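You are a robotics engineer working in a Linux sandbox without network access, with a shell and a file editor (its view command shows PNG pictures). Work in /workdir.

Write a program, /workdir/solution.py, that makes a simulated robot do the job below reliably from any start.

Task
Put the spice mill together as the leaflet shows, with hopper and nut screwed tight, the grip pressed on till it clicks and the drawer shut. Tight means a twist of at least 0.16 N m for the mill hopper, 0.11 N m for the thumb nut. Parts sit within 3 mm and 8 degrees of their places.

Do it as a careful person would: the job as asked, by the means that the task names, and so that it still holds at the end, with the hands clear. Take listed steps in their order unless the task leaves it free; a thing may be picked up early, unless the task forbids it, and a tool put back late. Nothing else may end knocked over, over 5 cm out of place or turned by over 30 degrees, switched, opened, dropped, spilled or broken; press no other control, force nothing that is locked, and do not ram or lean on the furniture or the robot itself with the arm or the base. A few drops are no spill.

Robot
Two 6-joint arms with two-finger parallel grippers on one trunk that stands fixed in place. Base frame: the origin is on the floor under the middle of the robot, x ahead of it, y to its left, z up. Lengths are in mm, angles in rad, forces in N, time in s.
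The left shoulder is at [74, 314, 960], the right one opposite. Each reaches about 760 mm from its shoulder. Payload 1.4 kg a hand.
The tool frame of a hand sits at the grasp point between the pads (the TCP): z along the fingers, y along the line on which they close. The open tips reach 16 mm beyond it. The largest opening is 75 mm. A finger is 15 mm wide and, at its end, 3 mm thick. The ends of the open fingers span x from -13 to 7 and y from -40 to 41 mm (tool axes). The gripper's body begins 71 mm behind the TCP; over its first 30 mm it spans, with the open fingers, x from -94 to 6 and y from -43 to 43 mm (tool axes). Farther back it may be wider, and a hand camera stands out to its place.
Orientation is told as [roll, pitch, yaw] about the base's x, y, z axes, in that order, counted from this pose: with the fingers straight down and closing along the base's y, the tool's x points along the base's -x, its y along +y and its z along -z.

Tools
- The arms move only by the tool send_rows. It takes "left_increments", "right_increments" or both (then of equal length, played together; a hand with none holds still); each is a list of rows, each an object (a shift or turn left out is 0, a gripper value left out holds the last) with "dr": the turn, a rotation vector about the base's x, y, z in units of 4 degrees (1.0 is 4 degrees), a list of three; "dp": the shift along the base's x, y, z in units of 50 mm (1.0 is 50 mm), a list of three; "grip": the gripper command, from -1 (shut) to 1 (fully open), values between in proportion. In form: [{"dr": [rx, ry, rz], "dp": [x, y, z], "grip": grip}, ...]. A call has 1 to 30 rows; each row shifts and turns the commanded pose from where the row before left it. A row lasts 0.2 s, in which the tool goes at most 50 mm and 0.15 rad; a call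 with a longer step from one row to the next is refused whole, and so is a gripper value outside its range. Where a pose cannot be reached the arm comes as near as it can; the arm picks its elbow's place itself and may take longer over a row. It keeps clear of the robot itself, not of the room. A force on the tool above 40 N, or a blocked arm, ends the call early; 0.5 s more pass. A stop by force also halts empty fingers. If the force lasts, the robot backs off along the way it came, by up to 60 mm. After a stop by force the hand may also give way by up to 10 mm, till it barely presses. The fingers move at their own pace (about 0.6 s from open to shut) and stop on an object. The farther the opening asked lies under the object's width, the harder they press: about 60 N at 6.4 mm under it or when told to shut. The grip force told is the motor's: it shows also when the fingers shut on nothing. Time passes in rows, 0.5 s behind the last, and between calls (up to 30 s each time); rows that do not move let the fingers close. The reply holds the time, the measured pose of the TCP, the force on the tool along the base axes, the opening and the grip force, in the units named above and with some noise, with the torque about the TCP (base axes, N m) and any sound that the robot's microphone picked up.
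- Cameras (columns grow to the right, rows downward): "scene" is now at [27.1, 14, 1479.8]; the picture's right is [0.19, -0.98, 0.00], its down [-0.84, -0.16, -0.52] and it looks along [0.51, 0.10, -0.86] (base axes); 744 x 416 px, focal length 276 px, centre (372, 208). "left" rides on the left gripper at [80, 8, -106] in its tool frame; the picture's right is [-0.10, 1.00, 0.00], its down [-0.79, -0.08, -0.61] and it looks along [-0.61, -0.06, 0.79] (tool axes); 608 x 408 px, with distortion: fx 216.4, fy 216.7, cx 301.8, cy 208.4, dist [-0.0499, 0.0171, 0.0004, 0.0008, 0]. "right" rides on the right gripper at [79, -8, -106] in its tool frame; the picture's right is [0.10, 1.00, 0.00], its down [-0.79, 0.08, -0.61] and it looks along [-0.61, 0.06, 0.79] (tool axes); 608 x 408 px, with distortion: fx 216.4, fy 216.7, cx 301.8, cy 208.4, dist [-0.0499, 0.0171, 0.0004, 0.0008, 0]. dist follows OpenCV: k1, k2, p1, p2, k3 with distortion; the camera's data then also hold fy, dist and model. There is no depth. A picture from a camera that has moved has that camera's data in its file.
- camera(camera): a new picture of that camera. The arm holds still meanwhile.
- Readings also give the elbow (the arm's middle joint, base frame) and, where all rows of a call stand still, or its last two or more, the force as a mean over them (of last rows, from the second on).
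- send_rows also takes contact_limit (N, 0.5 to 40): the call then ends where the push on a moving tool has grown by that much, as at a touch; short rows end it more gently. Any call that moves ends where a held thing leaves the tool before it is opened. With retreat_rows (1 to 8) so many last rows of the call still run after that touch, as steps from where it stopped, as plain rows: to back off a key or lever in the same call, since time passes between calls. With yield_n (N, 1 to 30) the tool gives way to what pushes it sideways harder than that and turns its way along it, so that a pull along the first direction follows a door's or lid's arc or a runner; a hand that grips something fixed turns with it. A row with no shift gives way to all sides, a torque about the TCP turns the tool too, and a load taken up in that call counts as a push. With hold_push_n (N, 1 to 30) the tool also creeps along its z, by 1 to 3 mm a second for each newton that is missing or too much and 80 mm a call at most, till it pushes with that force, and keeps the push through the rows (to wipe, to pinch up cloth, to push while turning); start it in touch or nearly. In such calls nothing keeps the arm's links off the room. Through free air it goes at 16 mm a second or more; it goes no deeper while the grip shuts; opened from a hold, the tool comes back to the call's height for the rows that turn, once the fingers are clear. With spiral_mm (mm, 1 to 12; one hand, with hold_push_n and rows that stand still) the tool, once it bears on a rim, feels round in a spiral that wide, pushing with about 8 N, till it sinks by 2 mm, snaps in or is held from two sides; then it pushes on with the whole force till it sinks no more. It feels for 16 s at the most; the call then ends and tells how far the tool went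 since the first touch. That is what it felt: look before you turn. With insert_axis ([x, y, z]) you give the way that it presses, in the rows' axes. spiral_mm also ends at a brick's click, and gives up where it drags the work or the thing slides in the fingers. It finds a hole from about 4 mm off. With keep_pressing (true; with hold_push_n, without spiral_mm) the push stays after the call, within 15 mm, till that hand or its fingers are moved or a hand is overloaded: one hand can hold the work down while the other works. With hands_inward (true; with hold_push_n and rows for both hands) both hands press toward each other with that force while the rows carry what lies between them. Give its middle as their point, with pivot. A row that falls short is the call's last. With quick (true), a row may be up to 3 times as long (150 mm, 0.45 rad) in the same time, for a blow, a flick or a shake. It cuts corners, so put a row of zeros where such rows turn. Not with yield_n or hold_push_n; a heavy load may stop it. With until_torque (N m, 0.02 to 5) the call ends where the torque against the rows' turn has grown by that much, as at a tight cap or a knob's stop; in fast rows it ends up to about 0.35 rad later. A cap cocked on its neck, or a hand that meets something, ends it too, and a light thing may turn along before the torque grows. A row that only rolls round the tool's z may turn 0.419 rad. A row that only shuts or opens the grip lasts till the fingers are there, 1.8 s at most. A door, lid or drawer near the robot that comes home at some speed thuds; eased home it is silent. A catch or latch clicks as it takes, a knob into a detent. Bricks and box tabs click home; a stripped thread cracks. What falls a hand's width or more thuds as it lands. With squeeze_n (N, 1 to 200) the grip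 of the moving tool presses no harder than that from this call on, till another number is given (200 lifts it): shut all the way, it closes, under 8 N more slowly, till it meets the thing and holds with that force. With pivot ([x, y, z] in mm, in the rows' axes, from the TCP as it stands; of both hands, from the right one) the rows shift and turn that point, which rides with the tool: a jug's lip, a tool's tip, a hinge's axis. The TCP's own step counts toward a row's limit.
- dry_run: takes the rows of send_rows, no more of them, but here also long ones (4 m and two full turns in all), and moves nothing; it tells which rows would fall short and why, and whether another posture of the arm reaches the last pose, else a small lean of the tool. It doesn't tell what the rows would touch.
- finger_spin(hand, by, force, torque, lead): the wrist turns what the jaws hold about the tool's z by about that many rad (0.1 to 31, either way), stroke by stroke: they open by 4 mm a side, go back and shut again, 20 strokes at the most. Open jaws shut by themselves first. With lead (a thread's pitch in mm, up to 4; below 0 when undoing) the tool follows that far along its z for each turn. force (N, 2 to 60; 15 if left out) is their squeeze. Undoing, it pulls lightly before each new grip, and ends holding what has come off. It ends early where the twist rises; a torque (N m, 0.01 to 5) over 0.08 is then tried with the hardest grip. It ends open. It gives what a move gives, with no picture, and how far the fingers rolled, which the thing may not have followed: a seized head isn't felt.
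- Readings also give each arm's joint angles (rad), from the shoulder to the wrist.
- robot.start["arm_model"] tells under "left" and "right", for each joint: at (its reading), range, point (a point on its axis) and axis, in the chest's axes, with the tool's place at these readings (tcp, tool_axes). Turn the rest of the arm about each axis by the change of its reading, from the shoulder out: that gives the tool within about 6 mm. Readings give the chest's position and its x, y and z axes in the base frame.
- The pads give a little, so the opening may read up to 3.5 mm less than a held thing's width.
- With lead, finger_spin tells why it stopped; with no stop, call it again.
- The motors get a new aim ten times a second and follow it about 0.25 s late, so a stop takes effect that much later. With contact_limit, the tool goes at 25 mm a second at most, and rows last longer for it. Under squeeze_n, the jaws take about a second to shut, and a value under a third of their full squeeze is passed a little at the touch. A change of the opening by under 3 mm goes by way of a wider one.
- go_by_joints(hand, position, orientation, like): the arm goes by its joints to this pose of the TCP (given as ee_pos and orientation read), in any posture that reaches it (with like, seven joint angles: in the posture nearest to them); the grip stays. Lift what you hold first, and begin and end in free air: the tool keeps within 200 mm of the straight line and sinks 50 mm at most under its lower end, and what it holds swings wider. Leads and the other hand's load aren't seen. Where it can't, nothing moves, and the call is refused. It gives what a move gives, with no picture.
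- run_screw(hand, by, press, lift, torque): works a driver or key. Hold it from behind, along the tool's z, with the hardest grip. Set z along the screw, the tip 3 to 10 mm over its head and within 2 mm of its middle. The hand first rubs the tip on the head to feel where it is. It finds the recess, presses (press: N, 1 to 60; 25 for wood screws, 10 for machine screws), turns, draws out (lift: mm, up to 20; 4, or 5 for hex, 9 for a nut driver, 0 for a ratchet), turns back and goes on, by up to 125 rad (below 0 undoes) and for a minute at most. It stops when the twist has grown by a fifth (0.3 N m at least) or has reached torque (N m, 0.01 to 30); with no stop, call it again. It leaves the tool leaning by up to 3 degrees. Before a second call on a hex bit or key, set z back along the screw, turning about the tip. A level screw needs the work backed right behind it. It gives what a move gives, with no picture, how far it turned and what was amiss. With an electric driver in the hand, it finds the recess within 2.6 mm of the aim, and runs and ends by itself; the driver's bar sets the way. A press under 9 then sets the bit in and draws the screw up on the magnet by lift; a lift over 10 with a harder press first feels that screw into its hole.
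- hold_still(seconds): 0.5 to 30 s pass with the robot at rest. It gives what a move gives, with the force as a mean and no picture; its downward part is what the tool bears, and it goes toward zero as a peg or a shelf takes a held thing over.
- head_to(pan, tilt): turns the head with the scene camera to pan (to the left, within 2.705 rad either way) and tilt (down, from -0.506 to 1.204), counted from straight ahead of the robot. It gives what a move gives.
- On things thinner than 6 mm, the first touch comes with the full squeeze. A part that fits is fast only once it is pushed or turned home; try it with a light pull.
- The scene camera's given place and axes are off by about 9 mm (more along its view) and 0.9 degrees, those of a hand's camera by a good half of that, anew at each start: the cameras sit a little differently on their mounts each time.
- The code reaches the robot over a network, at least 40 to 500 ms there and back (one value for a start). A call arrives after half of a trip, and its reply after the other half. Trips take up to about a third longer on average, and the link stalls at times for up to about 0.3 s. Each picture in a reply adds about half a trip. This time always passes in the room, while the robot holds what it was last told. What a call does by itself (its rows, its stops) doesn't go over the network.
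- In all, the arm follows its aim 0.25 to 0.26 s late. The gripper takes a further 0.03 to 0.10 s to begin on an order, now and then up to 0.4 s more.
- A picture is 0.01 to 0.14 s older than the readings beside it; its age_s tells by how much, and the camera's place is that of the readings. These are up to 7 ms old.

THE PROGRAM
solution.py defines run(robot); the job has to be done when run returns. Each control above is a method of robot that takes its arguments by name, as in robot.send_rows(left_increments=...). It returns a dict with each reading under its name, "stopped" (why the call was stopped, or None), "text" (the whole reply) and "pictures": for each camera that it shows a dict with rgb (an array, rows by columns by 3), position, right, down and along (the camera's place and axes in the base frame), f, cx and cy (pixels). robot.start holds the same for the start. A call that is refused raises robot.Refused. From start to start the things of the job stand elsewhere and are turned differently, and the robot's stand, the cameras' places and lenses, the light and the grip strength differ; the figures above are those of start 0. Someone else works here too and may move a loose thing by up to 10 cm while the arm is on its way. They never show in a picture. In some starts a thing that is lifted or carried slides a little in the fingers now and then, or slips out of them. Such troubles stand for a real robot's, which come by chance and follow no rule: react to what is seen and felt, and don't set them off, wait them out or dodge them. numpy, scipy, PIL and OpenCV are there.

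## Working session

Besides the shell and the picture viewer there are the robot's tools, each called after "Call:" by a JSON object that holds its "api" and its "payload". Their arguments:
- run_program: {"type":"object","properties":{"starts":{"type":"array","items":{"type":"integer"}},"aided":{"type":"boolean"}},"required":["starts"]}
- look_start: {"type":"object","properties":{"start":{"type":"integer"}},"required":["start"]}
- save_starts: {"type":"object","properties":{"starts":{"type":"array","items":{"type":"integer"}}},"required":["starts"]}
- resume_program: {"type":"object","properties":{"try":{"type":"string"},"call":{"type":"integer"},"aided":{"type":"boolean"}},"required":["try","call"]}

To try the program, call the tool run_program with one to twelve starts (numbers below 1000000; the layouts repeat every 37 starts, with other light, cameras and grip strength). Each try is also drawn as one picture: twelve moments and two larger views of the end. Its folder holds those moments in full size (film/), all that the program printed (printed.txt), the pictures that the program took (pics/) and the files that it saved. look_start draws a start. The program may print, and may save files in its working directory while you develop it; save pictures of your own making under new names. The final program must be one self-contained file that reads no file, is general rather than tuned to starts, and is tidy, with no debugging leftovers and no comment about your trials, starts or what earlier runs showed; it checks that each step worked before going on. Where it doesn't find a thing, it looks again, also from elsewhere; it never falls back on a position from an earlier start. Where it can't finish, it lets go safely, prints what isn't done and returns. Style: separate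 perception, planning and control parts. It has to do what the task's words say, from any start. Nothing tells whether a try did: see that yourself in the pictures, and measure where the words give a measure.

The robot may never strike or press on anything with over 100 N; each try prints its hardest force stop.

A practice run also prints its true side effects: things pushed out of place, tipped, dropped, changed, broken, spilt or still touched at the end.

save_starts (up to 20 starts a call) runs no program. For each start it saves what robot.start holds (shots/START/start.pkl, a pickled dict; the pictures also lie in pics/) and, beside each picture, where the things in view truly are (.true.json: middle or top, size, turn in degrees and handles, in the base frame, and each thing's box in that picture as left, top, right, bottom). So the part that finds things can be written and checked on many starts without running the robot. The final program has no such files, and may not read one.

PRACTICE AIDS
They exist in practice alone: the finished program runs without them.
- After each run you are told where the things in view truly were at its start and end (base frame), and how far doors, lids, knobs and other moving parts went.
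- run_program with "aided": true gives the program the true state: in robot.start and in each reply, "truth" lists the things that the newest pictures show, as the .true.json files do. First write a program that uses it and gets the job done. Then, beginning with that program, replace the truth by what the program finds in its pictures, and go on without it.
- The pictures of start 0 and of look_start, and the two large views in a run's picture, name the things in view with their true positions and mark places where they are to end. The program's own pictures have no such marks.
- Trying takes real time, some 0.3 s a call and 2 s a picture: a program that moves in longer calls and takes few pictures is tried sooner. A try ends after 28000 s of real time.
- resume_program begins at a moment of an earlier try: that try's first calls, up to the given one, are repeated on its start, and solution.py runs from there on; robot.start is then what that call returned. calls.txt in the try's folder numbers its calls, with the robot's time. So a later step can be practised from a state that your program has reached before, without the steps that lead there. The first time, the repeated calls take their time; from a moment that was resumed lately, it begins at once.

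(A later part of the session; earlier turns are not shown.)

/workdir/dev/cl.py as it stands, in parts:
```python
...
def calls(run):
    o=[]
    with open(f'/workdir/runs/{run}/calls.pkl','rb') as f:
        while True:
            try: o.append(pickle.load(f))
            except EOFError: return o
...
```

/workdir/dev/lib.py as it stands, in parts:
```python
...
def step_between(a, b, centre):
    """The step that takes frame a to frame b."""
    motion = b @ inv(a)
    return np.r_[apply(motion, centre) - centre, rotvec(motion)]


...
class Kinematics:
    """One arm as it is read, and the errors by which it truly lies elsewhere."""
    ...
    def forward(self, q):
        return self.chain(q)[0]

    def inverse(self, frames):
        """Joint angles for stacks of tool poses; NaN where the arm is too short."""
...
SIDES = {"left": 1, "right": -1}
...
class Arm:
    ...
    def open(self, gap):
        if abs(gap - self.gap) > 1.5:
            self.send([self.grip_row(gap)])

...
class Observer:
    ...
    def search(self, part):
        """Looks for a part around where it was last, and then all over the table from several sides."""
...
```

```bash
cd /workdir; for d in runs/029_start*; do echo "== $d"; sed -n '/MOVE grip/,$p' $d/log.txt | grep -E 'lower|press|snap|seen at|crank seen|VERIFY|swung|SETBACK' | cut -c3-150 | head -24; done
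```

```text
== runs/029_start114
 771s c368 #52 crank seen 0.57 (0.82) turn -11.7 pin [ 69.  -14.6 156.5] |true -11
 773s c370 #53 crank seen 0.55 (0.78) turn -11.9 pin [ 69.2 -14.6 156.1] |true -11
 777s c372 #53 STOP None heard snap
 777s c372 #53   lower 0.0 0.0: 0.7 F [-1.3, 0.5, 3.8]
 778s c373 #53 swung to -0.2
 781s c376 #54 VERIFY grip 0.79 off [ 0.3 -0.5  2.3] tilt 1.7 |true foot 165.0 (seat 164.0) tilt 1
== runs/029_start119
1050s c483 #66 crank seen 0.54 (0.74) turn -11.5 pin [ 69.1 -13.7 154.6] |true -12
1054s c485 #67 crank seen 0.54 (0.78) turn -11.1 pin [ 69.  -13.1 154.5] |true -12
1061s c489 #67 STOP None heard snap
1061s c489 #67   lower 0.0 0.0: 2.6 F [3.7, 0.0, 3.2]
1062s c490 #67 swung to -0.3
1066s c493 #68 VERIFY grip 0.73 off [1.5 3.1 1.6] tilt 0.6 |true foot 165.0 (seat 164.0) tilt 1
== runs/029_start120
 270s c108 #25   lower 0.0 0.0: 9.8 F [-3.9, 5.2, 5.7]
 270s c109 #26   seen at [ 1.2 -1.2 10. ]
 278s c114 #26   lower 0.0 0.0: 3.2 F [-0.6, 2.3, 5.5]
 278s c115 #27   seen at [ 0.7 -1.2  2.4]
 284s c118 #28 VERIFY ring burr 0.55 off [-0.1  0.2  0.1] tilt 1.0 |true foot 76.0 (seat 76.3) tilt 0
 320s c137 #31   lower 0.0 0.0: -1.0 F [-0.7, 2.0, 1.2]
 325s c140 #32 VERIFY spindle 0.51 off [ 0.8 -0.8  0.2] tilt 0.3 |true foot 68.0 (seat 68.3) tilt 0
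 369s c163 #35   lower 0.0 0.0: 4.2 F [-1.4, -1.1, 3.6]
 469s c196 #36 VERIFY hopper 0.55 off [ 0.1 -0.1  1. ] tilt 0.4 |true foot 77.0 (seat 77.0) tilt 0
 506s c215 #39   lower 0.0 0.0: -0.2 F [1.3, -0.9, -0.5]
 510s c218 #40 VERIFY cover 0.78 off [-0.4 -0.4  0.3] tilt 1.5 |true foot 122.0 (seat 122.5) tilt 0
 553s c239 #43   lower 0.0 0.0: -0.4 F [0.4, 0.6, 0.1]
 557s c242 #44 VERIFY collar 0.67 off [-0.9 -0.2  0.2] tilt 1.1 |true foot 143.0 (seat 143.3) tilt 0
 594s c260 #47   lower 0.0 0.0: 6.3 F [0.1, -0.5, 8.6]
 597s c263 #48   seen at [2.2 1.7 8.5]
 603s c267 #48   lower 0.0 0.0: -1.1 F [0.0, 0.8, 2.8]
 608s c270 #49 VERIFY crank 0.54 off [-0.5 -0.   0.9] tilt 5.3 |true foot 149.0 (seat 156.3) tilt 6
 608s c270 #49 crank seen 0.55 (0.67) turn -0.0 pin [ 69.9  -0.  150.3] |true 0
 645s c290 #52   lower 0.0 0.0: 5.9 F [0.4, -0.3, 3.8]
 651s c293 #53 crank seen 0.51 (0.74) turn 0.4 pin [ 69.5   0.8 150.5] |true 0
 955s c397 #54 VERIFY thumb nut 0.79 off [1.4 0.6 1. ] tilt 1.0 |true foot 170.0 (seat 170.0) tilt 1
 990s c415 #57 crank seen 0.57 (0.73) turn 12.6 pin [ 68.8  15.2 155.9] |true 12
 993s c417 #58 crank seen 0.60 (0.78) turn 12.6 pin [ 68.8  15.2 156.5] |true 12
1001s c421 #58 STOP None heard snap
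== runs/029_start121
 934s c462 #63 crank seen 0.57 (0.79) turn -21.9 pin [ 65.7 -26.  154.8] |true -22
 936s c464 #64 crank seen 0.58 (0.76) turn -22.5 pin [ 65.4 -26.5 154.6] |true -22
 941s c467 #64   lower 0.0 0.0: 17.4 F [-0.9, -3.2, 4.4]
 941s c468 #65 crank seen 0.50 (0.68) turn -11.1 pin [ 69.4 -12.2 155.3] |true -11
 941s c468 #65   seen at [ 2.2  1.8 18.9]
 947s c472 #65   lower 0.0 0.0: 18.9 F [0.0, -0.4, 5.0]
 947s c473 #66 crank seen 0.55 (0.72) turn 2.7 pin [ 71.5   4.  153.6] |true 3
 947s c473 #66   seen at [-1.2  6.6 20.7]
 952s c476 #66   lower 2.2 0.0: 20.0 F [0.6, -0.8, 5.8]
 958s c481 #66   lower -2.2 0.0: -6.5 F [-1.0, -1.0, 0.6]
 959s c482 #66   press 12: -12.8 None
 960s c483 #66   press 20: -17.2 None
 962s c484 #66   press 30: -19.6 None
 963s c485 #66 swung to 0.4
 966s c488 #67 VERIFY grip 0.23 off [ 0.8 -0.4 -0.4] tilt 1.2 |true foot -8.0 (seat 164.0) tilt 78
== runs/029_start122
 877s c473 #64 crank seen 0.62 (0.80) turn 1.2 pin [ 71.3   1.9 154.9] |true 1
 879s c475 #65 crank seen 0.62 (0.81) turn 1.6 pin [ 71.3   2.4 155. ] |true 1
 883s c477 #65 STOP None heard snap
 883s c477 #65   lower 0.0 0.0: 1.0 F [0.5, -1.0, 5.1]
 886s c480 #66 VERIFY grip 0.80 off [1.7 0.5 1.5] tilt 0.8 |true foot 165.0 (seat 164.0) tilt 1
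== runs/029_start125
 935s c455 #69 crank seen 0.56 (0.73) turn -22.5 pin [ 65.4 -26.7 154.5] |true -23
 938s c457 #70 crank seen 0.56 (0.73) turn -23.0 pin [ 65.  -27.4 153.8] |true -23
 943s c461 #70   lower 0.0 0.0: 18.3 F [-1.1, -2.6, 4.7]
 943s c462 #71 crank seen 0.53 (0.67) turn -10.3 pin [ 69.5 -11.6 155. ] |true -11
 943s c462 #71   seen at [ 1.4  1.1 19.8]
 950s c466 #71   lower 0.0 0.0: 20.2 F [-0.4, -1.9, 3.0]
 950s c467 #72 crank seen 0.56 (0.72) turn 2.8 pin [ 71.3   4.1 153.1] |true 2
 950s c467 #72   seen at [ 0.3  7.  21.8]
 955s c470 #72   lower 2.2 0.0: 21.6 F [0.3, 0.2, 4.5]
 960s c475 #72   lower -2.2 0.0: -4.6 F [0.1, 0.3, 0.9]
 962s c476 #72   press 12: -10.1 None
 963s c477 #72   press 20: -16.9 None
 964s c478 #72   press 30: -18.7 None
 965s c479 #72 swung to -0.0
 968s c482 #73 VERIFY grip 0.22 off [ 0.5 -0.6 -1. ] tilt 0.3 |true foot 0.0 (seat 164.0) tilt 179
== runs/029_start128
 255s c125 #28   lower 0.0 0.0: 2.8 F [-3.8, 0.3, 6.6]
 255s c126 #29   seen at [ 2.2 -0.3  3.5]
 260s c130 #29   lower 0.0 0.0: 3.7 F [-2.7, 2.3, 5.2]
 260s c131 #30   seen at [ 2.3 -0.7  3.7]
 264s c134 #30   lower 2.2 0.0: 3.8 F [-3.3, -0.2, 9.5]
 268s c139 #30   lower -2.2 0.0: 3.8 F [-0.4, 0.2, 5.2]
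 272s c143 #30   lower 0.0 2.0: 3.4 F [-3.3, -0.9, 8.8]
 272s c144 #31   seen at [ 1.9 -0.1  3.7]
 276s c147 #31   lower 0.0 -2.0: 4.0 F [-1.3, 0.0, 6.2]
 276s c148 #32   seen at [ 2.1 -0.8  3.7]
 282s c153 #32   lower 3.6 0.0: 3.8 F [-4.0, -0.2, 9.5]
 286s c158 #32   lower -3.6 0.1: 3.8 F [-1.0, 0.3, 4.4]
 291s c163 #32   lower 1.9 3.0: 3.3 F [-5.9, 0.7, 6.5]
 291s c164 #33   seen at [1.7 0.  3.8]
 296s c169 #33   lower -1.8 -3.1: 4.1 F [-1.7, 1.1, 4.3]
 296s c170 #34   seen at [ 1.5 -1.   3.7]
 302s c175 #34   lower -1.8 3.1: 3.7 F [-2.1, -0.5, 8.3]
 306s c180 #34   lower 1.7 -3.2: 3.8 F [-0.4, 2.0, 7.2]
 311s c185 #34   lower 5.5 0.0: 3.5 F [-3.6, -1.2, 12.5]
 311s c186 #35   seen at [ 1.7 -1.6  3.7]
 316s c191 #35   lower -5.5 0.2: 4.2 F [-1.0, -0.8, 8.6]
 316s c192 #36   seen at [ 1.  -0.3  3.9]
 322s c197 #36   lower 3.0 4.6: 4.0 F [-5.1, -1.4, 10.3]
 326s c202 #36   lower -2.7 -4.8: 3.9 F [-1.1, 1.1, 9.1]
== runs/029_start130
 197s c82 #21 SETBACK the right arm stopped: stopped in row 5 (right hand): the held thing left the tool; the commanded pose is now the measured one
 211s c91 #22 SETBACK the fingers met something on their way down
 223s c102 #23 SETBACK the fingers met something on their way down
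 235s c113 #24 SETBACK the fingers met something on their way down
 244s c121 #25 SETBACK the fingers met something on their way down
== runs/029_start133
 861s c436 #61 crank seen 0.47 (0.68) turn -18.9 pin [ 66.9 -22.3 154.5] |true -19
 864s c438 #62 crank seen 0.49 (0.71) turn -18.8 pin [ 66.8 -22.2 154.5] |true -19
 869s c442 #62   lower 0.0 0.0: 15.7 F [-0.5, -2.8, 7.1]
 869s c443 #63 crank seen 0.49 (0.66) turn -4.8 pin [ 70.9  -5.  152. ] |true -5
 869s c443 #63   seen at [ 0.5  0.2 19.8]
 874s c444 #63 STOP None heard snap
 878s c448 #63   lower 0.0 0.0: 6.9 F [0.4, -1.4, 5.1]
 879s c449 #63   press 12: 5.8 None
 880s c450 #63   press 20: 5.1 None
 881s c451 #63   press 30: 3.7 None
 881s c452 #64 crank seen 0.42 (0.59) turn -1.1 pin [ 70.7  -1.2 154. ] |true -1
 881s c452 #64   seen at [0.4 0.3 2.9]
 888s c457 #64   lower 2.2 0.0: 6.1 F [1.6, -2.2, 5.7]
 889s c458 #64   press 12: 5.2 None
 890s c459 #64   press 20: 5.0 None
 891s c460 #64   press 30: 4.5 None
 896s c465 #64   lower -2.2 0.0: 7.2 F [-0.1, -0.3, 4.5]
 897s c466 #64   press 12: 6.2 None
 898s c467 #64   press 20: 5.5 None
 899s c468 #64   press 30: 4.2 None
 904s c473 #64   lower 0.0 2.0: 6.7 F [1.3, -0.8, 7.9]
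 905s c474 #64   press 12: 6.1 None
 906s c475 #64   press 20: 4.9 None
 907s c476 #64   press 30: 3.8 None
== runs/029_start136
 916s c501 #68 crank seen 0.66 (0.78) turn 163.5 pin [-68.7  20.1 151.5] |true 163
 918s c503 #69 crank seen 0.65 (0.78) turn 163.4 pin [-68.7  20.3 151.4] |true 163
 922s c505 #69   lower 0.0 0.0: 5.8 F [3.1, -0.8, 2.2]
 923s c506 #69   press 12: 4.3 None
 924s c507 #69   press 20: 2.8 None
 926s c508 #69   press 30: 1.9 None
 928s c509 #69 swung to 135.4
 930s c512 #70 VERIFY grip 0.78 off [-2.   2.4 -2.8] tilt 5.7 |true foot 159.0 (seat 164.0) tilt 6
== runs/029_start143
== runs/029_start144
 284s c145 #29   lower 0.0 0.0: 1.9 F [0.7, 0.4, -0.3]
 286s c148 #30 VERIFY ring burr 0.56 off [-0.6  0.4  0.2] tilt 1.0 |true foot 76.0 (seat 76.3) tilt 0
 315s c166 #33   lower 0.0 0.0: -0.6 F [-1.0, -0.3, 3.9]
 318s c169 #34 VERIFY spindle 0.44 off [1.  1.4 0.6] tilt 0.8 |true foot 68.0 (seat 68.3) tilt 0
 352s c190 #37   lower 0.0 0.0: 6.0 F [-1.0, 0.9, 5.3]
 433s c222 #38 VERIFY hopper 0.61 off [-0.1 -0.4  0.4] tilt 0.2 |true foot 77.0 (seat 77.0) tilt 0
 452s c231 #40 SETBACK the fingers met something on their way down
 488s c254 #44   lower 0.0 0.0: 4.3 F [0.1, 0.2, 5.5]
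 488s c255 #45   seen at [1.4 0.2 5.3]
 493s c260 #45   lower 0.0 0.0: 1.0 F [0.3, 0.8, 3.4]
 496s c263 #46 VERIFY cover 0.73 off [ 1.1  1.1 -0.3] tilt 1.7 |true foot 122.0 (seat 122.5) tilt 0
 527s c281 #49   lower 0.0 0.0: 25.1 F [2.3, -2.3, 1.1]
 527s c282 #50   seen at [ 1.8  1.4 25.1]
 531s c286 #50   lower 0.0 0.0: -1.2 F [0.4, -0.2, 1.9]
 534s c289 #51 VERIFY collar 0.63 off [-0.5  0.4  0.3] tilt 1.8 |true foot 143.0 (seat 143.3) tilt 0
 568s c309 #54   lower 0.0 0.0: 10.7 F [-0.4, -1.3, 4.3]
 608s c321 #55 VERIFY crank 0.67 off [ 0.8 -0.3  0.2] tilt 5.2 |true foot 149.0 (seat 156.3) tilt 6
 608s c321 #55 crank seen 0.68 (0.76) turn 3.8 pin [ 70.2   4.4 149.5] |true 4
 630s c335 #58 SETBACK the right arm stopped: stopped in row 2 (right hand): the force on the tool passed its limit at 40 N (the readings are from a
 669s c363 #62   lower 0.0 0.0: 5.6 F [0.2, 0.5, 4.5]
 675s c366 #63 crank seen 0.42 (0.69) turn 4.6 pin [ 69.4   6.5 151.4] |true 4
 926s c471 #64 VERIFY thumb nut 0.77 off [1.4 0.2 0.2] tilt 0.7 |true foot 170.0 (seat 170.0) tilt 1
 956s c488 #67 crank seen 0.60 (0.81) turn -12.7 pin [ 69.2 -15.2 154. ] |true -13
 959s c490 #68 crank seen 0.60 (0.80) turn -12.4 pin [ 69.2 -14.8 154. ] |true -13
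```

```bash
cd /workdir; ls runs/029_start136 | grep -v view_ ; grep -n -i -E 'snap|heard|click' runs/029_start136/calls.txt | head; tail -12 runs/029_start136/calls.txt | cut -c1-200; grep -c snap runs/0*/log.txt | grep -v ':0'; grep -l 'MOVE grip' runs/0*/log.txt
```

```text
calls.pkl
calls.txt
film
film.png
log.txt
pics
printed.txt
solution.py
507 924.5 s send_rows
508 925.5 s send_rows
509 927.8 s send_rows
510 929.2 s send_rows
511 929.4 s camera
512 930.5 s send_rows
513 932.0 s send_rows
514 934.0 s send_rows
515 935.8 s send_rows
516 936.0 s camera
517 938.0 s send_rows
518 942.9 s send_rows
runs/028_start103/log.txt:1
runs/028_start97/log.txt:1
runs/029_start114/log.txt:1
runs/029_start119/log.txt:1
runs/029_start120/log.txt:1
runs/029_start122/log.txt:1
runs/029_start128/log.txt:1
runs/029_start133/log.txt:1
runs/029_start144/log.txt:1
runs/028_start103/log.txt
runs/028_start97/log.txt
runs/029_start114/log.txt
runs/029_start119/log.txt
runs/029_start120/log.txt
runs/029_start121/log.txt
runs/029_start122/log.txt
runs/029_start125/log.txt
runs/029_start128/log.txt
runs/029_start130/log.txt
runs/029_start133/log.txt
runs/029_start136/log.txt
runs/029_start144/log.txt
```

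```bash
cd /workdir/dev; cat cl.py; python3 cl.py 029_start136 left 503 512; python3 cl.py 029_start136 right 503 512; sed -n '/MOVE grip/,$p' ../runs/029_start136/log.txt | cut -c3-200
```

```text
"""cl.py run arm c0 c1 : calls"""
from lib import *
import pickle,sys
np.set_printoptions(precision=1,suppress=True,linewidth=200)
def calls(run):
    o=[]
    with open(f'/workdir/runs/{run}/calls.pkl','rb') as f:
        while True:
            try: o.append(pickle.load(f))
            except EOFError: return o
if __name__=='__main__':
    run,h,a,b=sys.argv[1:5];k=Kinematics(np.array([60.,300*SIDES[h],960]),np.eye(4))
    for c in calls(run):
        if int(a)<=c['c']<=int(b):
            d=c[h];s=step_between(d['cmd'],d['pose'],d['cmd'][:3,3])
            print(c['c'],'%.0f'%c['t'],d['pose'][:3,3],'q',np.degrees(k.inverse(d['pose'])).round().astype(int),'off',s[:3],np.degrees(s[3:]),'F',d['F'],'Mz',d['M'][2],'gap',d['gap'],(d['part'] or '')[:4])
504 921 [597.8  68.1 971.8] q [-23  40  62  32   0   3] off [-1.1  1.6  2.3] [ 0.4 -0.2  0.4] F [-4.9, 2.4, -1.8] Mz 0.04 gap 26.5 grip
505 922 [606.6  66.2 955.2] q [-23  40  67  24   0   3] off [ 6.6 -1.  14.9] [-0.4 -2.6  0.4] F [3.1, -0.8, 2.2] Mz 0.0 gap 26.5 grip
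506 923 [609.1  64.8 953.8] q [-23  40  68  22   0   3] off [ 9.5 -1.  19.5] [-0.6 -3.6  0.3] F [2.7, 0.1, 4.4] Mz -0.02 gap 26.5 grip
507 924 [609.9  62.3 952.2] q [-23  40  69  20   0   3] off [12.5 -2.1 27. ] [-1.2 -4.7  0.6] F [0.4, 0.4, 4.0] Mz -0.03 gap 26.5 grip
508 926 [613.8  61.2 951.3] q [-23  40  70  17   0   4] off [13.9 -4.7 35.1] [-1.9 -5.5  0.6] F [2.3, -0.3, 5.4] Mz -0.06 gap 26.5 grip
509 928 [629.4  53.3 957.6] q [-19  55  40  41 -22 -20] off [1.9 0.7 6.4] [-0.1 -1.5  0.5] F [-7.0, 1.9, -1.1] Mz 0.04 gap 26.5 grip
510 929 [630.8  52.7 957.3] q [-19  55  40  41 -23 -20] off [ 0.2 -0.9  1.6] [ 0.2 -0.4  0.2] F [0.0, -0.5, 0.0] Mz 0.05 gap 41.4 
512 930 [631.7  54.1 967.7] q [-19  56  36  43 -23 -20] off [-0.1  0.1 -3.6] [ 0.4 -0.4  0.7] F [5.0, -1.5, 0.0] Mz 0.06 gap 41.4 
504 921 [ 217.  -496.8 1004.4] q [-45   3  96  82   1  46] off [-0.  -0.4 -2.3] [ 0.2  0.1 -0.1] F [0.3, 0.2, 0.8] Mz 0.01 gap 42.3 
505 922 [ 217.  -496.8 1004.4] q [-45   3  96  82   1  46] off [-0.  -0.4 -2.3] [ 0.2  0.1 -0.1] F [0.7, 0.9, 0.0] Mz -0.01 gap 42.3 
506 923 [ 217.  -496.8 1004.5] q [-45   3  96  82   1  46] off [-0.  -0.4 -2.2] [ 0.2  0.1 -0.1] F [-0.2, -0.8, -0.8] Mz -0.03 gap 42.3 
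507 924 [ 217.  -496.8 1004.5] q [-45   3  96  82   1  46] off [-0.  -0.4 -2.2] [ 0.2  0.1 -0.1] F [0.5, -0.4, 0.4] Mz -0.02 gap 42.3 
508 926 [ 217.  -496.8 1004.5] q [-45   3  96  82   1  46] off [-0.  -0.4 -2.2] [ 0.2  0.1 -0.1] F [0.2, -0.2, -0.5] Mz 0.03 gap 42.3 
509 928 [ 217.  -496.8 1004.5] q [-45   3  96  82   1  46] off [-0.  -0.4 -2.2] [ 0.2  0.1 -0.1] F [0.4, -0.1, -0.5] Mz 0.01 gap 42.3 
510 929 [ 217.2 -496.8 1004.7] q [-45   3  96  82   1  46] off [ 0.2 -0.4 -2. ] [ 0.2  0.1 -0.1] F [0.0, 0.1, -0.6] Mz -0.02 gap 42.3 
512 930 [ 217.2 -496.8 1004.7] q [-45   3  96  82   1  46] off [ 0.2 -0.4 -2. ] [ 0.2  0.1 -0.1] F [0.4, -0.1, -0.3] Mz 0.01 gap 42.3 
 870s c470 #63 MOVE grip right ASIDE hold (0, 0, 29) pitch 30>30 gap 46 cost 3.7 to [ 445. -203.  752.]
 876s c473 #64 close grip 0.84 (0.76) at [ 534. -303.  772.] tilt 0 |true err [-7.8 -0.   1. ] tilt 0
 882s c478 #64 picked gap 26.5 miss [2.  0.9 0.9]
 885s c481 #65 held 0.84 [0.1 0.3 0.9] [ 0.   0.1 -0. ]; wide 0.84 [0.2 0.3 0.8] [ 0.4  0.2 -0.2] |true err [-6.2  2.6  2. ] tilt 1 own tilt 0.5
 895s c487 #66 board in scene 0.89 [ 0.3 -0.  -0. ] -0.0
 895s c487 #66 mill in scene 0.74 [-0.3  1.  -0.1] -0.0
 895s c487 #66   still grip 0.86
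 895s c487 #66 MOVE grip left mount hold (0, 0, 29) pitch 45>45 gap 46 cost 0.5 to [592.  67. 916.]
 904s c491 #67 close grip 0.86 (0.78) at [ 448. -204.  775.] tilt 0 |true err [-6.9  0.7  4.2] tilt 0
 910s c496 #67 picked gap 26.5 miss [ 0.7  1.3 -0.1]
 916s c501 #68 held 0.75 [-1.8 -0.3 -0.9] [0.1 0.4 0. ]; wide 0.75 [-3.4 -0.2 -0.6] [0.2 0.2 0. ] |true err [2.5 1.1 2.3] tilt 0 own tilt 0.5
 916s c501 #68 mill 0.74 [-0.4  0.6  1.5] [0.11 0.22 0.36]
 916s c501 #68 crank seen 0.66 (0.78) turn 163.5 pin [-68.7  20.1 151.5] |true 163
 918s c503 #69 held 0.77 [-0.3  0.6  1. ] [ 0.3 -0.1 -0. ]; wide 0.77 [-0.6  0.7  1.1] [ 0.2 -0.1  0.2] |true err [2.4 1.9 1.7] tilt 1 own tilt 0.6
 918s c503 #69 mill 0.74 [0.4 1.9 1.1] [0.1  0.21 0.55]
 918s c503 #69 crank seen 0.65 (0.78) turn 163.4 pin [-68.7  20.3 151.4] |true 163
 922s c505 #69   lower 0.0 0.0: 5.8 F [3.1, -0.8, 2.2]
 923s c506 #69   press 12: 4.3 None
 924s c507 #69   press 20: 2.8 None
 926s c508 #69   press 30: 1.9 None
 928s c509 #69 swung to 135.4
 930s c512 #70 mill 0.77 [0.  1.6 2.2] [ 0.15  0.23 -0.33]
 930s c512 #70 VERIFY grip 0.78 off [-2.   2.4 -2.8] tilt 5.7 |true foot 159.0 (seat 164.0) tilt 6
 936s c516 #71 mill 0.72 [-2.4  1.   3.3] [-0.04  0.08 -0.51]
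 936s c516 #71 INSPECT drawer 0.58 out 2.2
 943s c518 #71 END cpu 105 rss 260
```

```bash
cd /workdir/dev; cat > t_stiff.py <<'E'
from cl import *
import glob
A=[];B=[]
for run in sorted(glob.glob('../runs/029_*')):
    run=run.split('/')[-1]
    for h in SIDES:
        k=Kinematics(np.array([60.,300*SIDES[h],960]),np.eye(4)); last=None
        for c in calls(run):
            d=c[h]
            if last is not None and np.allclose(last,d['cmd']): continue
            last=d['cmd']
            q=k.inverse(d['pose']);qc=k.inverse(d['cmd'])
            if not np.isfinite(q+qc).all() or q[2]<0.9: continue
            J=np.array([step_between(d['pose'],k.forward(q+1e-5*e),d['pose'][:3,3]) for e in np.eye(6)])/1e-5
            tau=J@np.r_[np.array(d['F'])/1000,d['M']]
            A.append(q-qc);B.append(tau)
A=np.array(A);B=np.array(B);print(A.shape)
for j in range(6):
    m=np.abs(A[:,j])<0.2
    p=np.polyfit(A[m,j],B[m,j],1);print(j,p.round(3).tolist(),'resid %.3f'%np.std(B[m,j]-np.polyval(p,A[m,j])),'range %.3f'%np.std(A[m,j]),np.corrcoef(A[m,j],B[m,j])[0,1].round(2))
    big=np.abs(A[:,j]-np.median(A[:,j]))>np.percentile(np.abs(A[:,j]-np.median(A[:,j])),98)
    print('   big',np.polyfit(A[big,j],B[big,j],1).round(2).tolist())
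E
python3 t_stiff.py
```

```text
(3245, 6)
0 [2.513, -0.008] resid 0.319 range 0.011 0.09
   big [-0.85, -0.13]
1 [17.397, 0.01] resid 0.639 range 0.015 0.37
   big [-2.94, -1.57]
2 [12.399, 0.009] resid 0.761 range 0.014 0.22
   big [-0.26, 0.08]
3 [3.402, 0.03] resid 0.495 range 0.016 0.11
   big [-0.11, -0.16]
4 [0.895, -0.009] resid 0.112 range 0.009 0.07
   big [0.07, -0.04]
5 [4.004, 0.011] resid 0.085 range 0.012 0.48
   big [-0.09, 0.16]
```

```bash
cd /workdir/dev; cat > t_stiff.py <<'E'
from cl import *
import glob
np.set_printoptions(precision=2)
def show(run,h,a,b):
    k=Kinematics(np.array([60.,300*SIDES[h],960]),np.eye(4))
    for c in calls(run):
        if a<=c['c']<=b:
            d=c[h];q=k.inverse(d['pose']);qc=k.inverse(d['cmd'])
            J=np.array([step_between(d['pose'],k.forward(q+1e-5*e),d['pose'][:3,3]) for e in np.eye(6)])/1e-5
            print(c['c'],'dq deg',np.degrees(q-qc),'tau',J@np.r_[np.array(d['F'])/1000,d['M']],'F',d['F'],'M',d['M'])
show('029_start136','left',504,510)
show('029_start133','right',447,468)
E
python3 t_stiff.py; grep 'MOVE grip' ../runs/029_start133/log.txt
```

```text
504 dq deg [-0.09 -0.52  0.38  0.09  0.67  0.  ] tau [0.19 0.92 1.71 1.3  0.06 0.01] F [-4.9, 2.4, -1.8] M [-0.02, -0.03, 0.04]
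505 dq deg [-0.06 -0.74 -0.68 -1.11  0.72 -0.14] tau [ 0.29 -1.21 -1.47 -0.87  0.07 -0.01] F [3.1, -0.8, 2.2] M [0.02, 0.07, 0.0]
506 dq deg [ 0.01 -0.97 -0.73 -1.82  0.8  -0.45] tau [ 0.67 -2.5  -2.24 -1.09  0.16 -0.03] F [2.7, 0.1, 4.4] M [0.0, 0.06, -0.02]
507 dq deg [ 0.   -1.42 -0.94 -2.41  0.97 -0.14] tau [ 0.29 -2.25 -1.61 -0.6   0.05 -0.02] F [0.4, 0.4, 4.0] M [0.01, 0.07, -0.03]
508 dq deg [-0.13 -1.9  -1.28 -2.62  0.88  0.17] tau [ 0.32 -3.07 -2.61 -1.19  0.06 -0.06] F [2.3, -0.3, 5.4] M [0.05, 0.08, -0.06]
509 dq deg [-0.04 -1.85  2.73 -2.43  0.68  0.17] tau [-0.61  0.64  1.51  1.53 -0.26  0.19] F [-7.0, 1.9, -1.1] M [-0.01, -0.03, 0.04]
510 dq deg [-0.19 -0.37  0.46 -0.46  0.5   0.11] tau [-0.24 -0.01 -0.04 -0.04 -0.04  0.05] F [0.0, -0.5, 0.0] M [-0.01, -0.01, 0.05]
447 dq deg [-0.18 -0.13  2.14  0.25  1.55 -0.58] tau [-0.11  0.27 -0.61 -0.68 -0.07  0.06] F [2.9, 2.0, -0.3] M [-0.07, 0.05, 0.04]
448 dq deg [-0.26 -2.06  1.94  0.82  1.55 -0.67] tau [-0.59 -2.17 -1.53 -0.26 -0.03 -0.01] F [0.4, -1.4, 5.1] M [0.0, 0.18, 0.04]
449 dq deg [-0.48 -2.62  0.91  1.72  1.67 -0.59] tau [-0.33 -3.16 -2.12 -0.27  0.13 -0.06] F [-0.4, -1.4, 7.5] M [-0.03, 0.29, 0.06]
450 dq deg [-0.67 -3.24  0.42  2.03  1.63 -0.56] tau [-0.73 -3.49 -2.22 -0.21 -0.03 -0.02] F [-0.5, -2.5, 8.2] M [-0.06, 0.26, 0.04]
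451 dq deg [-1.06 -4.15  0.22  1.83  1.77 -0.56] tau [-0.57 -5.7  -3.48 -0.26  0.26 -0.1 ] F [-2.1, -3.6, 13.3] M [-0.01, 0.47, 0.13]
453 dq deg [-0.51 -0.72  2.92 -1.01  0.92 -0.62] tau [-0.12  0.62  0.07 -0.22 -0.12  0.05] F [1.5, 0.9, -1.3] M [-0.06, -0.03, -0.01]
454 dq deg [-0.51 -1.05  2.49 -0.57  1.05 -0.65] tau [-0.76  1.2   1.62  0.88 -0.34  0.08] F [-1.3, -3.0, -2.7] M [-0.03, -0.06, -0.03]
455 dq deg [-0.61 -1.2   2.36 -1.03  0.82 -0.75] tau [-0.22 -0.14 -0.62 -0.5  -0.13  0.04] F [1.9, 1.0, 0.3] M [-0.04, -0.04, -0.02]
456 dq deg [-0.56 -0.87  2.19 -0.57  0.67 -0.9 ] tau [-0.3   1.95  2.16  1.   -0.17  0.03] F [-1.8, -2.2, -4.4] M [0.03, -0.07, -0.02]
457 dq deg [-0.57 -2.02  1.05  0.59  0.67 -0.69] tau [-1.28 -2.47 -1.88 -0.45 -0.29  0.06] F [1.6, -2.2, 5.7] M [-0.03, 0.18, 0.03]
458 dq deg [-0.84 -2.77  1.21  0.51  0.94 -0.71] tau [-0.81 -3.08 -2.13 -0.37 -0.07 -0.05] F [0.2, -2.0, 7.1] M [-0.01, 0.24, 0.0]
459 dq deg [-0.93 -3.48  0.82  0.69  1.04 -0.54] tau [-1.11 -4.05 -3.05 -0.71 -0.1   0.  ] F [1.2, -2.2, 9.4] M [-0.04, 0.35, 0.08]
460 dq deg [-1.12 -3.83 -0.19  0.43  0.86 -0.63] tau [-1.53 -4.1  -2.63 -0.38 -0.26 -0.  ] F [0.1, -4.0, 9.3] M [-0.02, 0.31, 0.03]
461 dq deg [-0.65 -0.81  3.15 -1.19  0.86 -0.7 ] tau [-0.19  0.44 -0.27 -0.42 -0.17 -0.  ] F [2.1, 1.4, -0.9] M [-0.06, -0.04, -0.09]
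462 dq deg [-0.62 -1.64  3.37 -4.38  0.26 -0.5 ] tau [ 0.   -0.46 -1.04 -0.83 -0.11  0.01] F [1.9, 1.8, 0.6] M [0.04, -0.23, -0.1]
463 dq deg [-0.54 -1.33  2.55 -3.98  0.04 -0.62] tau [-0.27  0.44  0.03 -0.3  -0.19  0.02] F [1.1, 0.4, -1.4] M [0.08, -0.22, -0.09]
464 dq deg [-0.48 -1.35  2.35 -4.07  0.13 -0.66] tau [ 0.11  0.69  0.21 -0.27 -0.05  0.02] F [0.7, 1.0, -2.0] M [0.1, -0.23, -0.05]
465 dq deg [-0.31 -2.14  1.27 -2.05  0.27 -0.59] tau [-0.06 -2.2  -1.7  -0.58  0.13 -0.04] F [-0.1, -0.3, 4.5] M [0.16, -0.03, 0.02]
466 dq deg [-0.34 -2.7   1.1  -1.77  0.29 -0.61] tau [-0.51 -3.14 -2.58 -0.89  0.02 -0.07] F [0.9, -0.6, 6.7] M [0.14, 0.06, -0.01]
467 dq deg [-0.59 -3.   -0.05 -0.61  0.42 -0.61] tau [-1.24 -3.56 -2.57 -0.65 -0.22  0.02] F [0.8, -2.7, 7.8] M [0.06, 0.12, 0.02]
468 dq deg [-1.02 -3.83 -0.44 -0.42  0.7  -0.6 ] tau [-1.39 -4.62 -2.96 -0.43 -0.15 -0.  ] F [-0.3, -4.1, 10.5] M [0.0, 0.34, 0.08]
1  841s c421 #59 MOVE grip right mount hold (0, 0, 29) pitch 30>30 gap 46 cost 0.1 to [435. -12. 916.]
```

```bash
cd /workdir; cat > dev/t_scores.py <<'E'
import re,glob,collections,sys,numpy as np
D=collections.defaultdict(list)
for f in sorted(sum((glob.glob('/workdir/runs/%s_*/log.txt'%r) for r in sys.argv[1:]),[])):
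    for l in open(f):
        m=re.search(r' (find|close|RIVAL) ([a-z ]+) (\d\.\d\d) \(.*err \[([^\]]*)\]',l)
        if m:
            e=np.array(m[4].split(),float);D[m[2],m[1]=='find',np.linalg.norm(e)<22].append(float(m[3]))
        m=re.search(r'VERIFY ([a-z ]+) (\d\.\d\d)',l)
        if m: D[m[1],'verify',True].append(float(m[2]))
for k in sorted(D,key=str):
    v=sorted(D[k]);print(k,len(v),v[:7] if k[2] else v[::-1][:7],'med',np.median(v))
E
python3 dev/t_scores.py 026 027 028 029
```

```text
('collar', 'verify', True) 20 [0.58, 0.58, 0.59, 0.61, 0.63, 0.63, 0.63] med 0.685
('collar', False, np.False_) 2 [0.01, 0.01] med 0.01
('collar', False, np.True_) 91 [0.46, 0.47, 0.72, 0.73, 0.73, 0.77, 0.77] med 0.88
('collar', True, np.True_) 25 [0.69, 0.69, 0.72, 0.77, 0.81, 0.82, 0.83] med 0.84
('cover', 'verify', True) 20 [0.68, 0.69, 0.69, 0.7, 0.71, 0.73, 0.73] med 0.74
('cover', False, np.True_) 25 [0.53, 0.68, 0.73, 0.74, 0.74, 0.74, 0.75] med 0.78
('cover', True, np.True_) 26 [0.71, 0.76, 0.77, 0.79, 0.79, 0.8, 0.8] med 0.82
('crank', 'verify', True) 19 [0.3, 0.35, 0.36, 0.38, 0.39, 0.4, 0.41] med 0.48
('crank', False, np.False_) 5 [0.49, 0.22, 0.22, 0.2, 0.18] med 0.22
('crank', False, np.True_) 40 [0.35, 0.35, 0.49, 0.5, 0.55, 0.56, 0.56] med 0.61
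('crank', True, np.False_) 41 [0.57, 0.56, 0.56, 0.55, 0.55, 0.54, 0.54] med 0.29
('crank', True, np.True_) 64 [0.44, 0.44, 0.44, 0.44, 0.44, 0.44, 0.48] med 0.51
('drawer', False, np.False_) 7 [0.54, 0.43, 0.42, 0.32, 0.32, 0.1, 0.02] med 0.32
('drawer', False, np.True_) 31 [0.56, 0.61, 0.65, 0.65, 0.66, 0.68, 0.7] med 0.74
('drawer', True, np.False_) 8 [0.63, 0.58, 0.56, 0.54, 0.48, 0.43, 0.38] med 0.51
('drawer', True, np.True_) 28 [0.73, 0.75, 0.75, 0.77, 0.78, 0.78, 0.78] med 0.8
('grip', 'verify', True) 12 [0.22, 0.23, 0.71, 0.73, 0.78, 0.78, 0.78] med 0.78
('grip', False, np.True_) 17 [0.74, 0.79, 0.79, 0.8, 0.8, 0.81, 0.82] med 0.82
('grip', True, np.True_) 24 [0.68, 0.69, 0.74, 0.77, 0.78, 0.78, 0.79] med 0.805
('hopper', 'verify', True) 20 [0.53, 0.54, 0.55, 0.55, 0.56, 0.56, 0.56] med 0.64
('hopper', False, np.False_) 17 [0.5, 0.02, 0.01, 0.01, 0.01, 0.0, 0.0] med 0.0
('hopper', False, np.True_) 32 [0.42, 0.44, 0.54, 0.62, 0.63, 0.68, 0.7] med 0.74
('hopper', True, np.False_) 96 [0.77, 0.77, 0.77, 0.77, 0.75, 0.75, 0.75] med 0.34
('hopper', True, np.True_) 24 [0.74, 0.74, 0.75, 0.75, 0.75, 0.76, 0.76] med 0.775
('ring burr', 'verify', True) 22 [0.42, 0.45, 0.46, 0.46, 0.48, 0.5, 0.51] med 0.515
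('ring burr', False, np.False_) 6 [0.65, 0.65, 0.43, 0.34, 0.32, 0.3] med 0.385
('ring burr', False, np.True_) 32 [0.46, 0.6, 0.6, 0.61, 0.63, 0.66, 0.67] med 0.73
('ring burr', True, np.False_) 1 [0.55] med 0.55
('ring burr', True, np.True_) 25 [0.62, 0.69, 0.7, 0.7, 0.71, 0.72, 0.73] med 0.75
('spindle', 'verify', True) 22 [0.31, 0.35, 0.36, 0.38, 0.38, 0.38, 0.39] med 0.44
('spindle', False, np.True_) 26 [0.35, 0.36, 0.36, 0.37, 0.4, 0.44, 0.44] med 0.505
('spindle', True, np.False_) 4 [0.43, 0.42, 0.39, 0.35] med 0.405
('spindle', True, np.True_) 17 [0.41, 0.43, 0.47, 0.48, 0.48, 0.48, 0.48] med 0.49
('thumb nut', 'verify', True) 12 [0.74, 0.76, 0.77, 0.78, 0.78, 0.79, 0.79] med 0.79
('thumb nut', False, np.False_) 3 [0.74, 0.26, 0.0] med 0.26
('thumb nut', False, np.True_) 60 [0.31, 0.35, 0.52, 0.53, 0.53, 0.53, 0.55] med 0.82
('thumb nut', True, np.True_) 30 [0.49, 0.5, 0.54, 0.55, 0.59, 0.62, 0.69] med 0.77
```

```bash
cd /workdir; python3 dev/t_scores.py 029; grep -h -E '(close|find|RIVAL) spindle' runs/029_*/log.txt | cut -c3-150
```

```text
('collar', 'verify', True) 11 [0.58, 0.59, 0.61, 0.63, 0.63, 0.67, 0.71] med 0.67
('collar', False, np.False_) 1 [0.01] med 0.01
('collar', False, np.True_) 18 [0.46, 0.73, 0.73, 0.77, 0.78, 0.79, 0.79] med 0.82
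('collar', True, np.True_) 13 [0.69, 0.77, 0.81, 0.83, 0.84, 0.84, 0.85] med 0.85
('cover', 'verify', True) 11 [0.68, 0.69, 0.7, 0.71, 0.73, 0.73, 0.74] med 0.73
('cover', False, np.True_) 13 [0.68, 0.73, 0.74, 0.75, 0.77, 0.78, 0.8] med 0.8
('cover', True, np.True_) 13 [0.71, 0.79, 0.8, 0.8, 0.8, 0.8, 0.81] med 0.81
('crank', 'verify', True) 10 [0.35, 0.4, 0.48, 0.49, 0.52, 0.53, 0.54] med 0.525
('crank', False, np.False_) 5 [0.49, 0.22, 0.22, 0.2, 0.18] med 0.22
('crank', False, np.True_) 21 [0.49, 0.5, 0.56, 0.57, 0.57, 0.58, 0.59] med 0.61
('crank', True, np.False_) 41 [0.57, 0.56, 0.56, 0.55, 0.55, 0.54, 0.54] med 0.29
('crank', True, np.True_) 51 [0.44, 0.44, 0.44, 0.44, 0.44, 0.44, 0.48] med 0.51
('drawer', False, np.True_) 15 [0.65, 0.66, 0.68, 0.7, 0.7, 0.71, 0.71] med 0.74
('drawer', True, np.True_) 13 [0.73, 0.75, 0.78, 0.78, 0.78, 0.78, 0.8] med 0.8
('grip', 'verify', True) 10 [0.22, 0.23, 0.71, 0.73, 0.78, 0.78, 0.79] med 0.78
('grip', False, np.True_) 15 [0.74, 0.79, 0.79, 0.8, 0.8, 0.81, 0.82] med 0.82
('grip', True, np.True_) 12 [0.68, 0.78, 0.79, 0.81, 0.81, 0.81, 0.81] med 0.81
('hopper', 'verify', True) 11 [0.54, 0.55, 0.56, 0.56, 0.56, 0.61, 0.69] med 0.61
('hopper', False, np.True_) 11 [0.7, 0.72, 0.74, 0.75, 0.76, 0.78, 0.78] med 0.78
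('hopper', True, np.True_) 12 [0.74, 0.74, 0.75, 0.75, 0.76, 0.77, 0.77] med 0.77
('ring burr', 'verify', True) 11 [0.46, 0.5, 0.51, 0.51, 0.52, 0.54, 0.55] med 0.54
('ring burr', False, np.False_) 2 [0.43, 0.3] med 0.365
('ring burr', False, np.True_) 14 [0.66, 0.67, 0.68, 0.69, 0.7, 0.73, 0.73] med 0.73
('ring burr', True, np.False_) 1 [0.55] med 0.55
('ring burr', True, np.True_) 13 [0.62, 0.69, 0.7, 0.71, 0.74, 0.75, 0.76] med 0.76
('spindle', 'verify', True) 11 [0.44, 0.48, 0.49, 0.51, 0.51, 0.54, 0.54] med 0.54
('spindle', False, np.True_) 11 [0.54, 0.57, 0.58, 0.59, 0.6, 0.61, 0.62] med 0.61
('thumb nut', 'verify', True) 10 [0.74, 0.76, 0.77, 0.78, 0.78, 0.79, 0.79] med 0.785
('thumb nut', False, np.False_) 2 [0.74, 0.0] med 0.37
('thumb nut', False, np.True_) 17 [0.55, 0.58, 0.64, 0.82, 0.82, 0.83, 0.83] med 0.84
('thumb nut', True, np.True_) 13 [0.72, 0.73, 0.74, 0.75, 0.77, 0.77, 0.77] med 0.77
 212s c97 #25 close spindle 0.60 (0.71) at [465. 257. 814.] tilt 0 |true err [3.3 1.1 0.2] tilt 0
 297s c133 #31 close spindle 0.63 (0.73) at [548. 168. 814.] tilt 0 |true err [1.  0.9 0.4] tilt 0
 299s c124 #30 close spindle 0.64 (0.74) at [479. 157. 814.] tilt 1 |true err [-2.4  1.6  0.2] tilt 0
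 271s c121 #31 close spindle 0.62 (0.74) at [511. 125. 815.] tilt 1 |true err [-1.1  2.3  1.1] tilt 0
 240s c123 #30 close spindle 0.65 (0.78) at [547. 297. 815.] tilt 1 |true err [-1.8  4.   1.3] tilt 0
 309s c130 #35 close spindle 0.58 (0.67) at [546. 161. 814.] tilt 0 |true err [-1.1  1.8 -0.1] tilt 0
 389s c251 #45 close spindle 0.62 (0.69) at [488. 375. 814.] tilt 0 |true err [5.  2.7 0.4] tilt 0
 220s c102 #25 close spindle 0.61 (0.72) at [480. 217. 814.] tilt 0 |true err [-0.8 -0.9  0.1] tilt 0
 313s c150 #34 close spindle 0.54 (0.69) at [625. 160. 815.] tilt 0 |true err [-0.   2.3  1.3] tilt 0
 283s c134 #31 close spindle 0.59 (0.68) at [587. 191. 815.] tilt 0 |true err [-0.  -1.   0.8] tilt 0
 300s c154 #32 close spindle 0.57 (0.62) at [480.  87. 814.] tilt 0 |true err [-0.5  0.8  0.1] tilt 0
```

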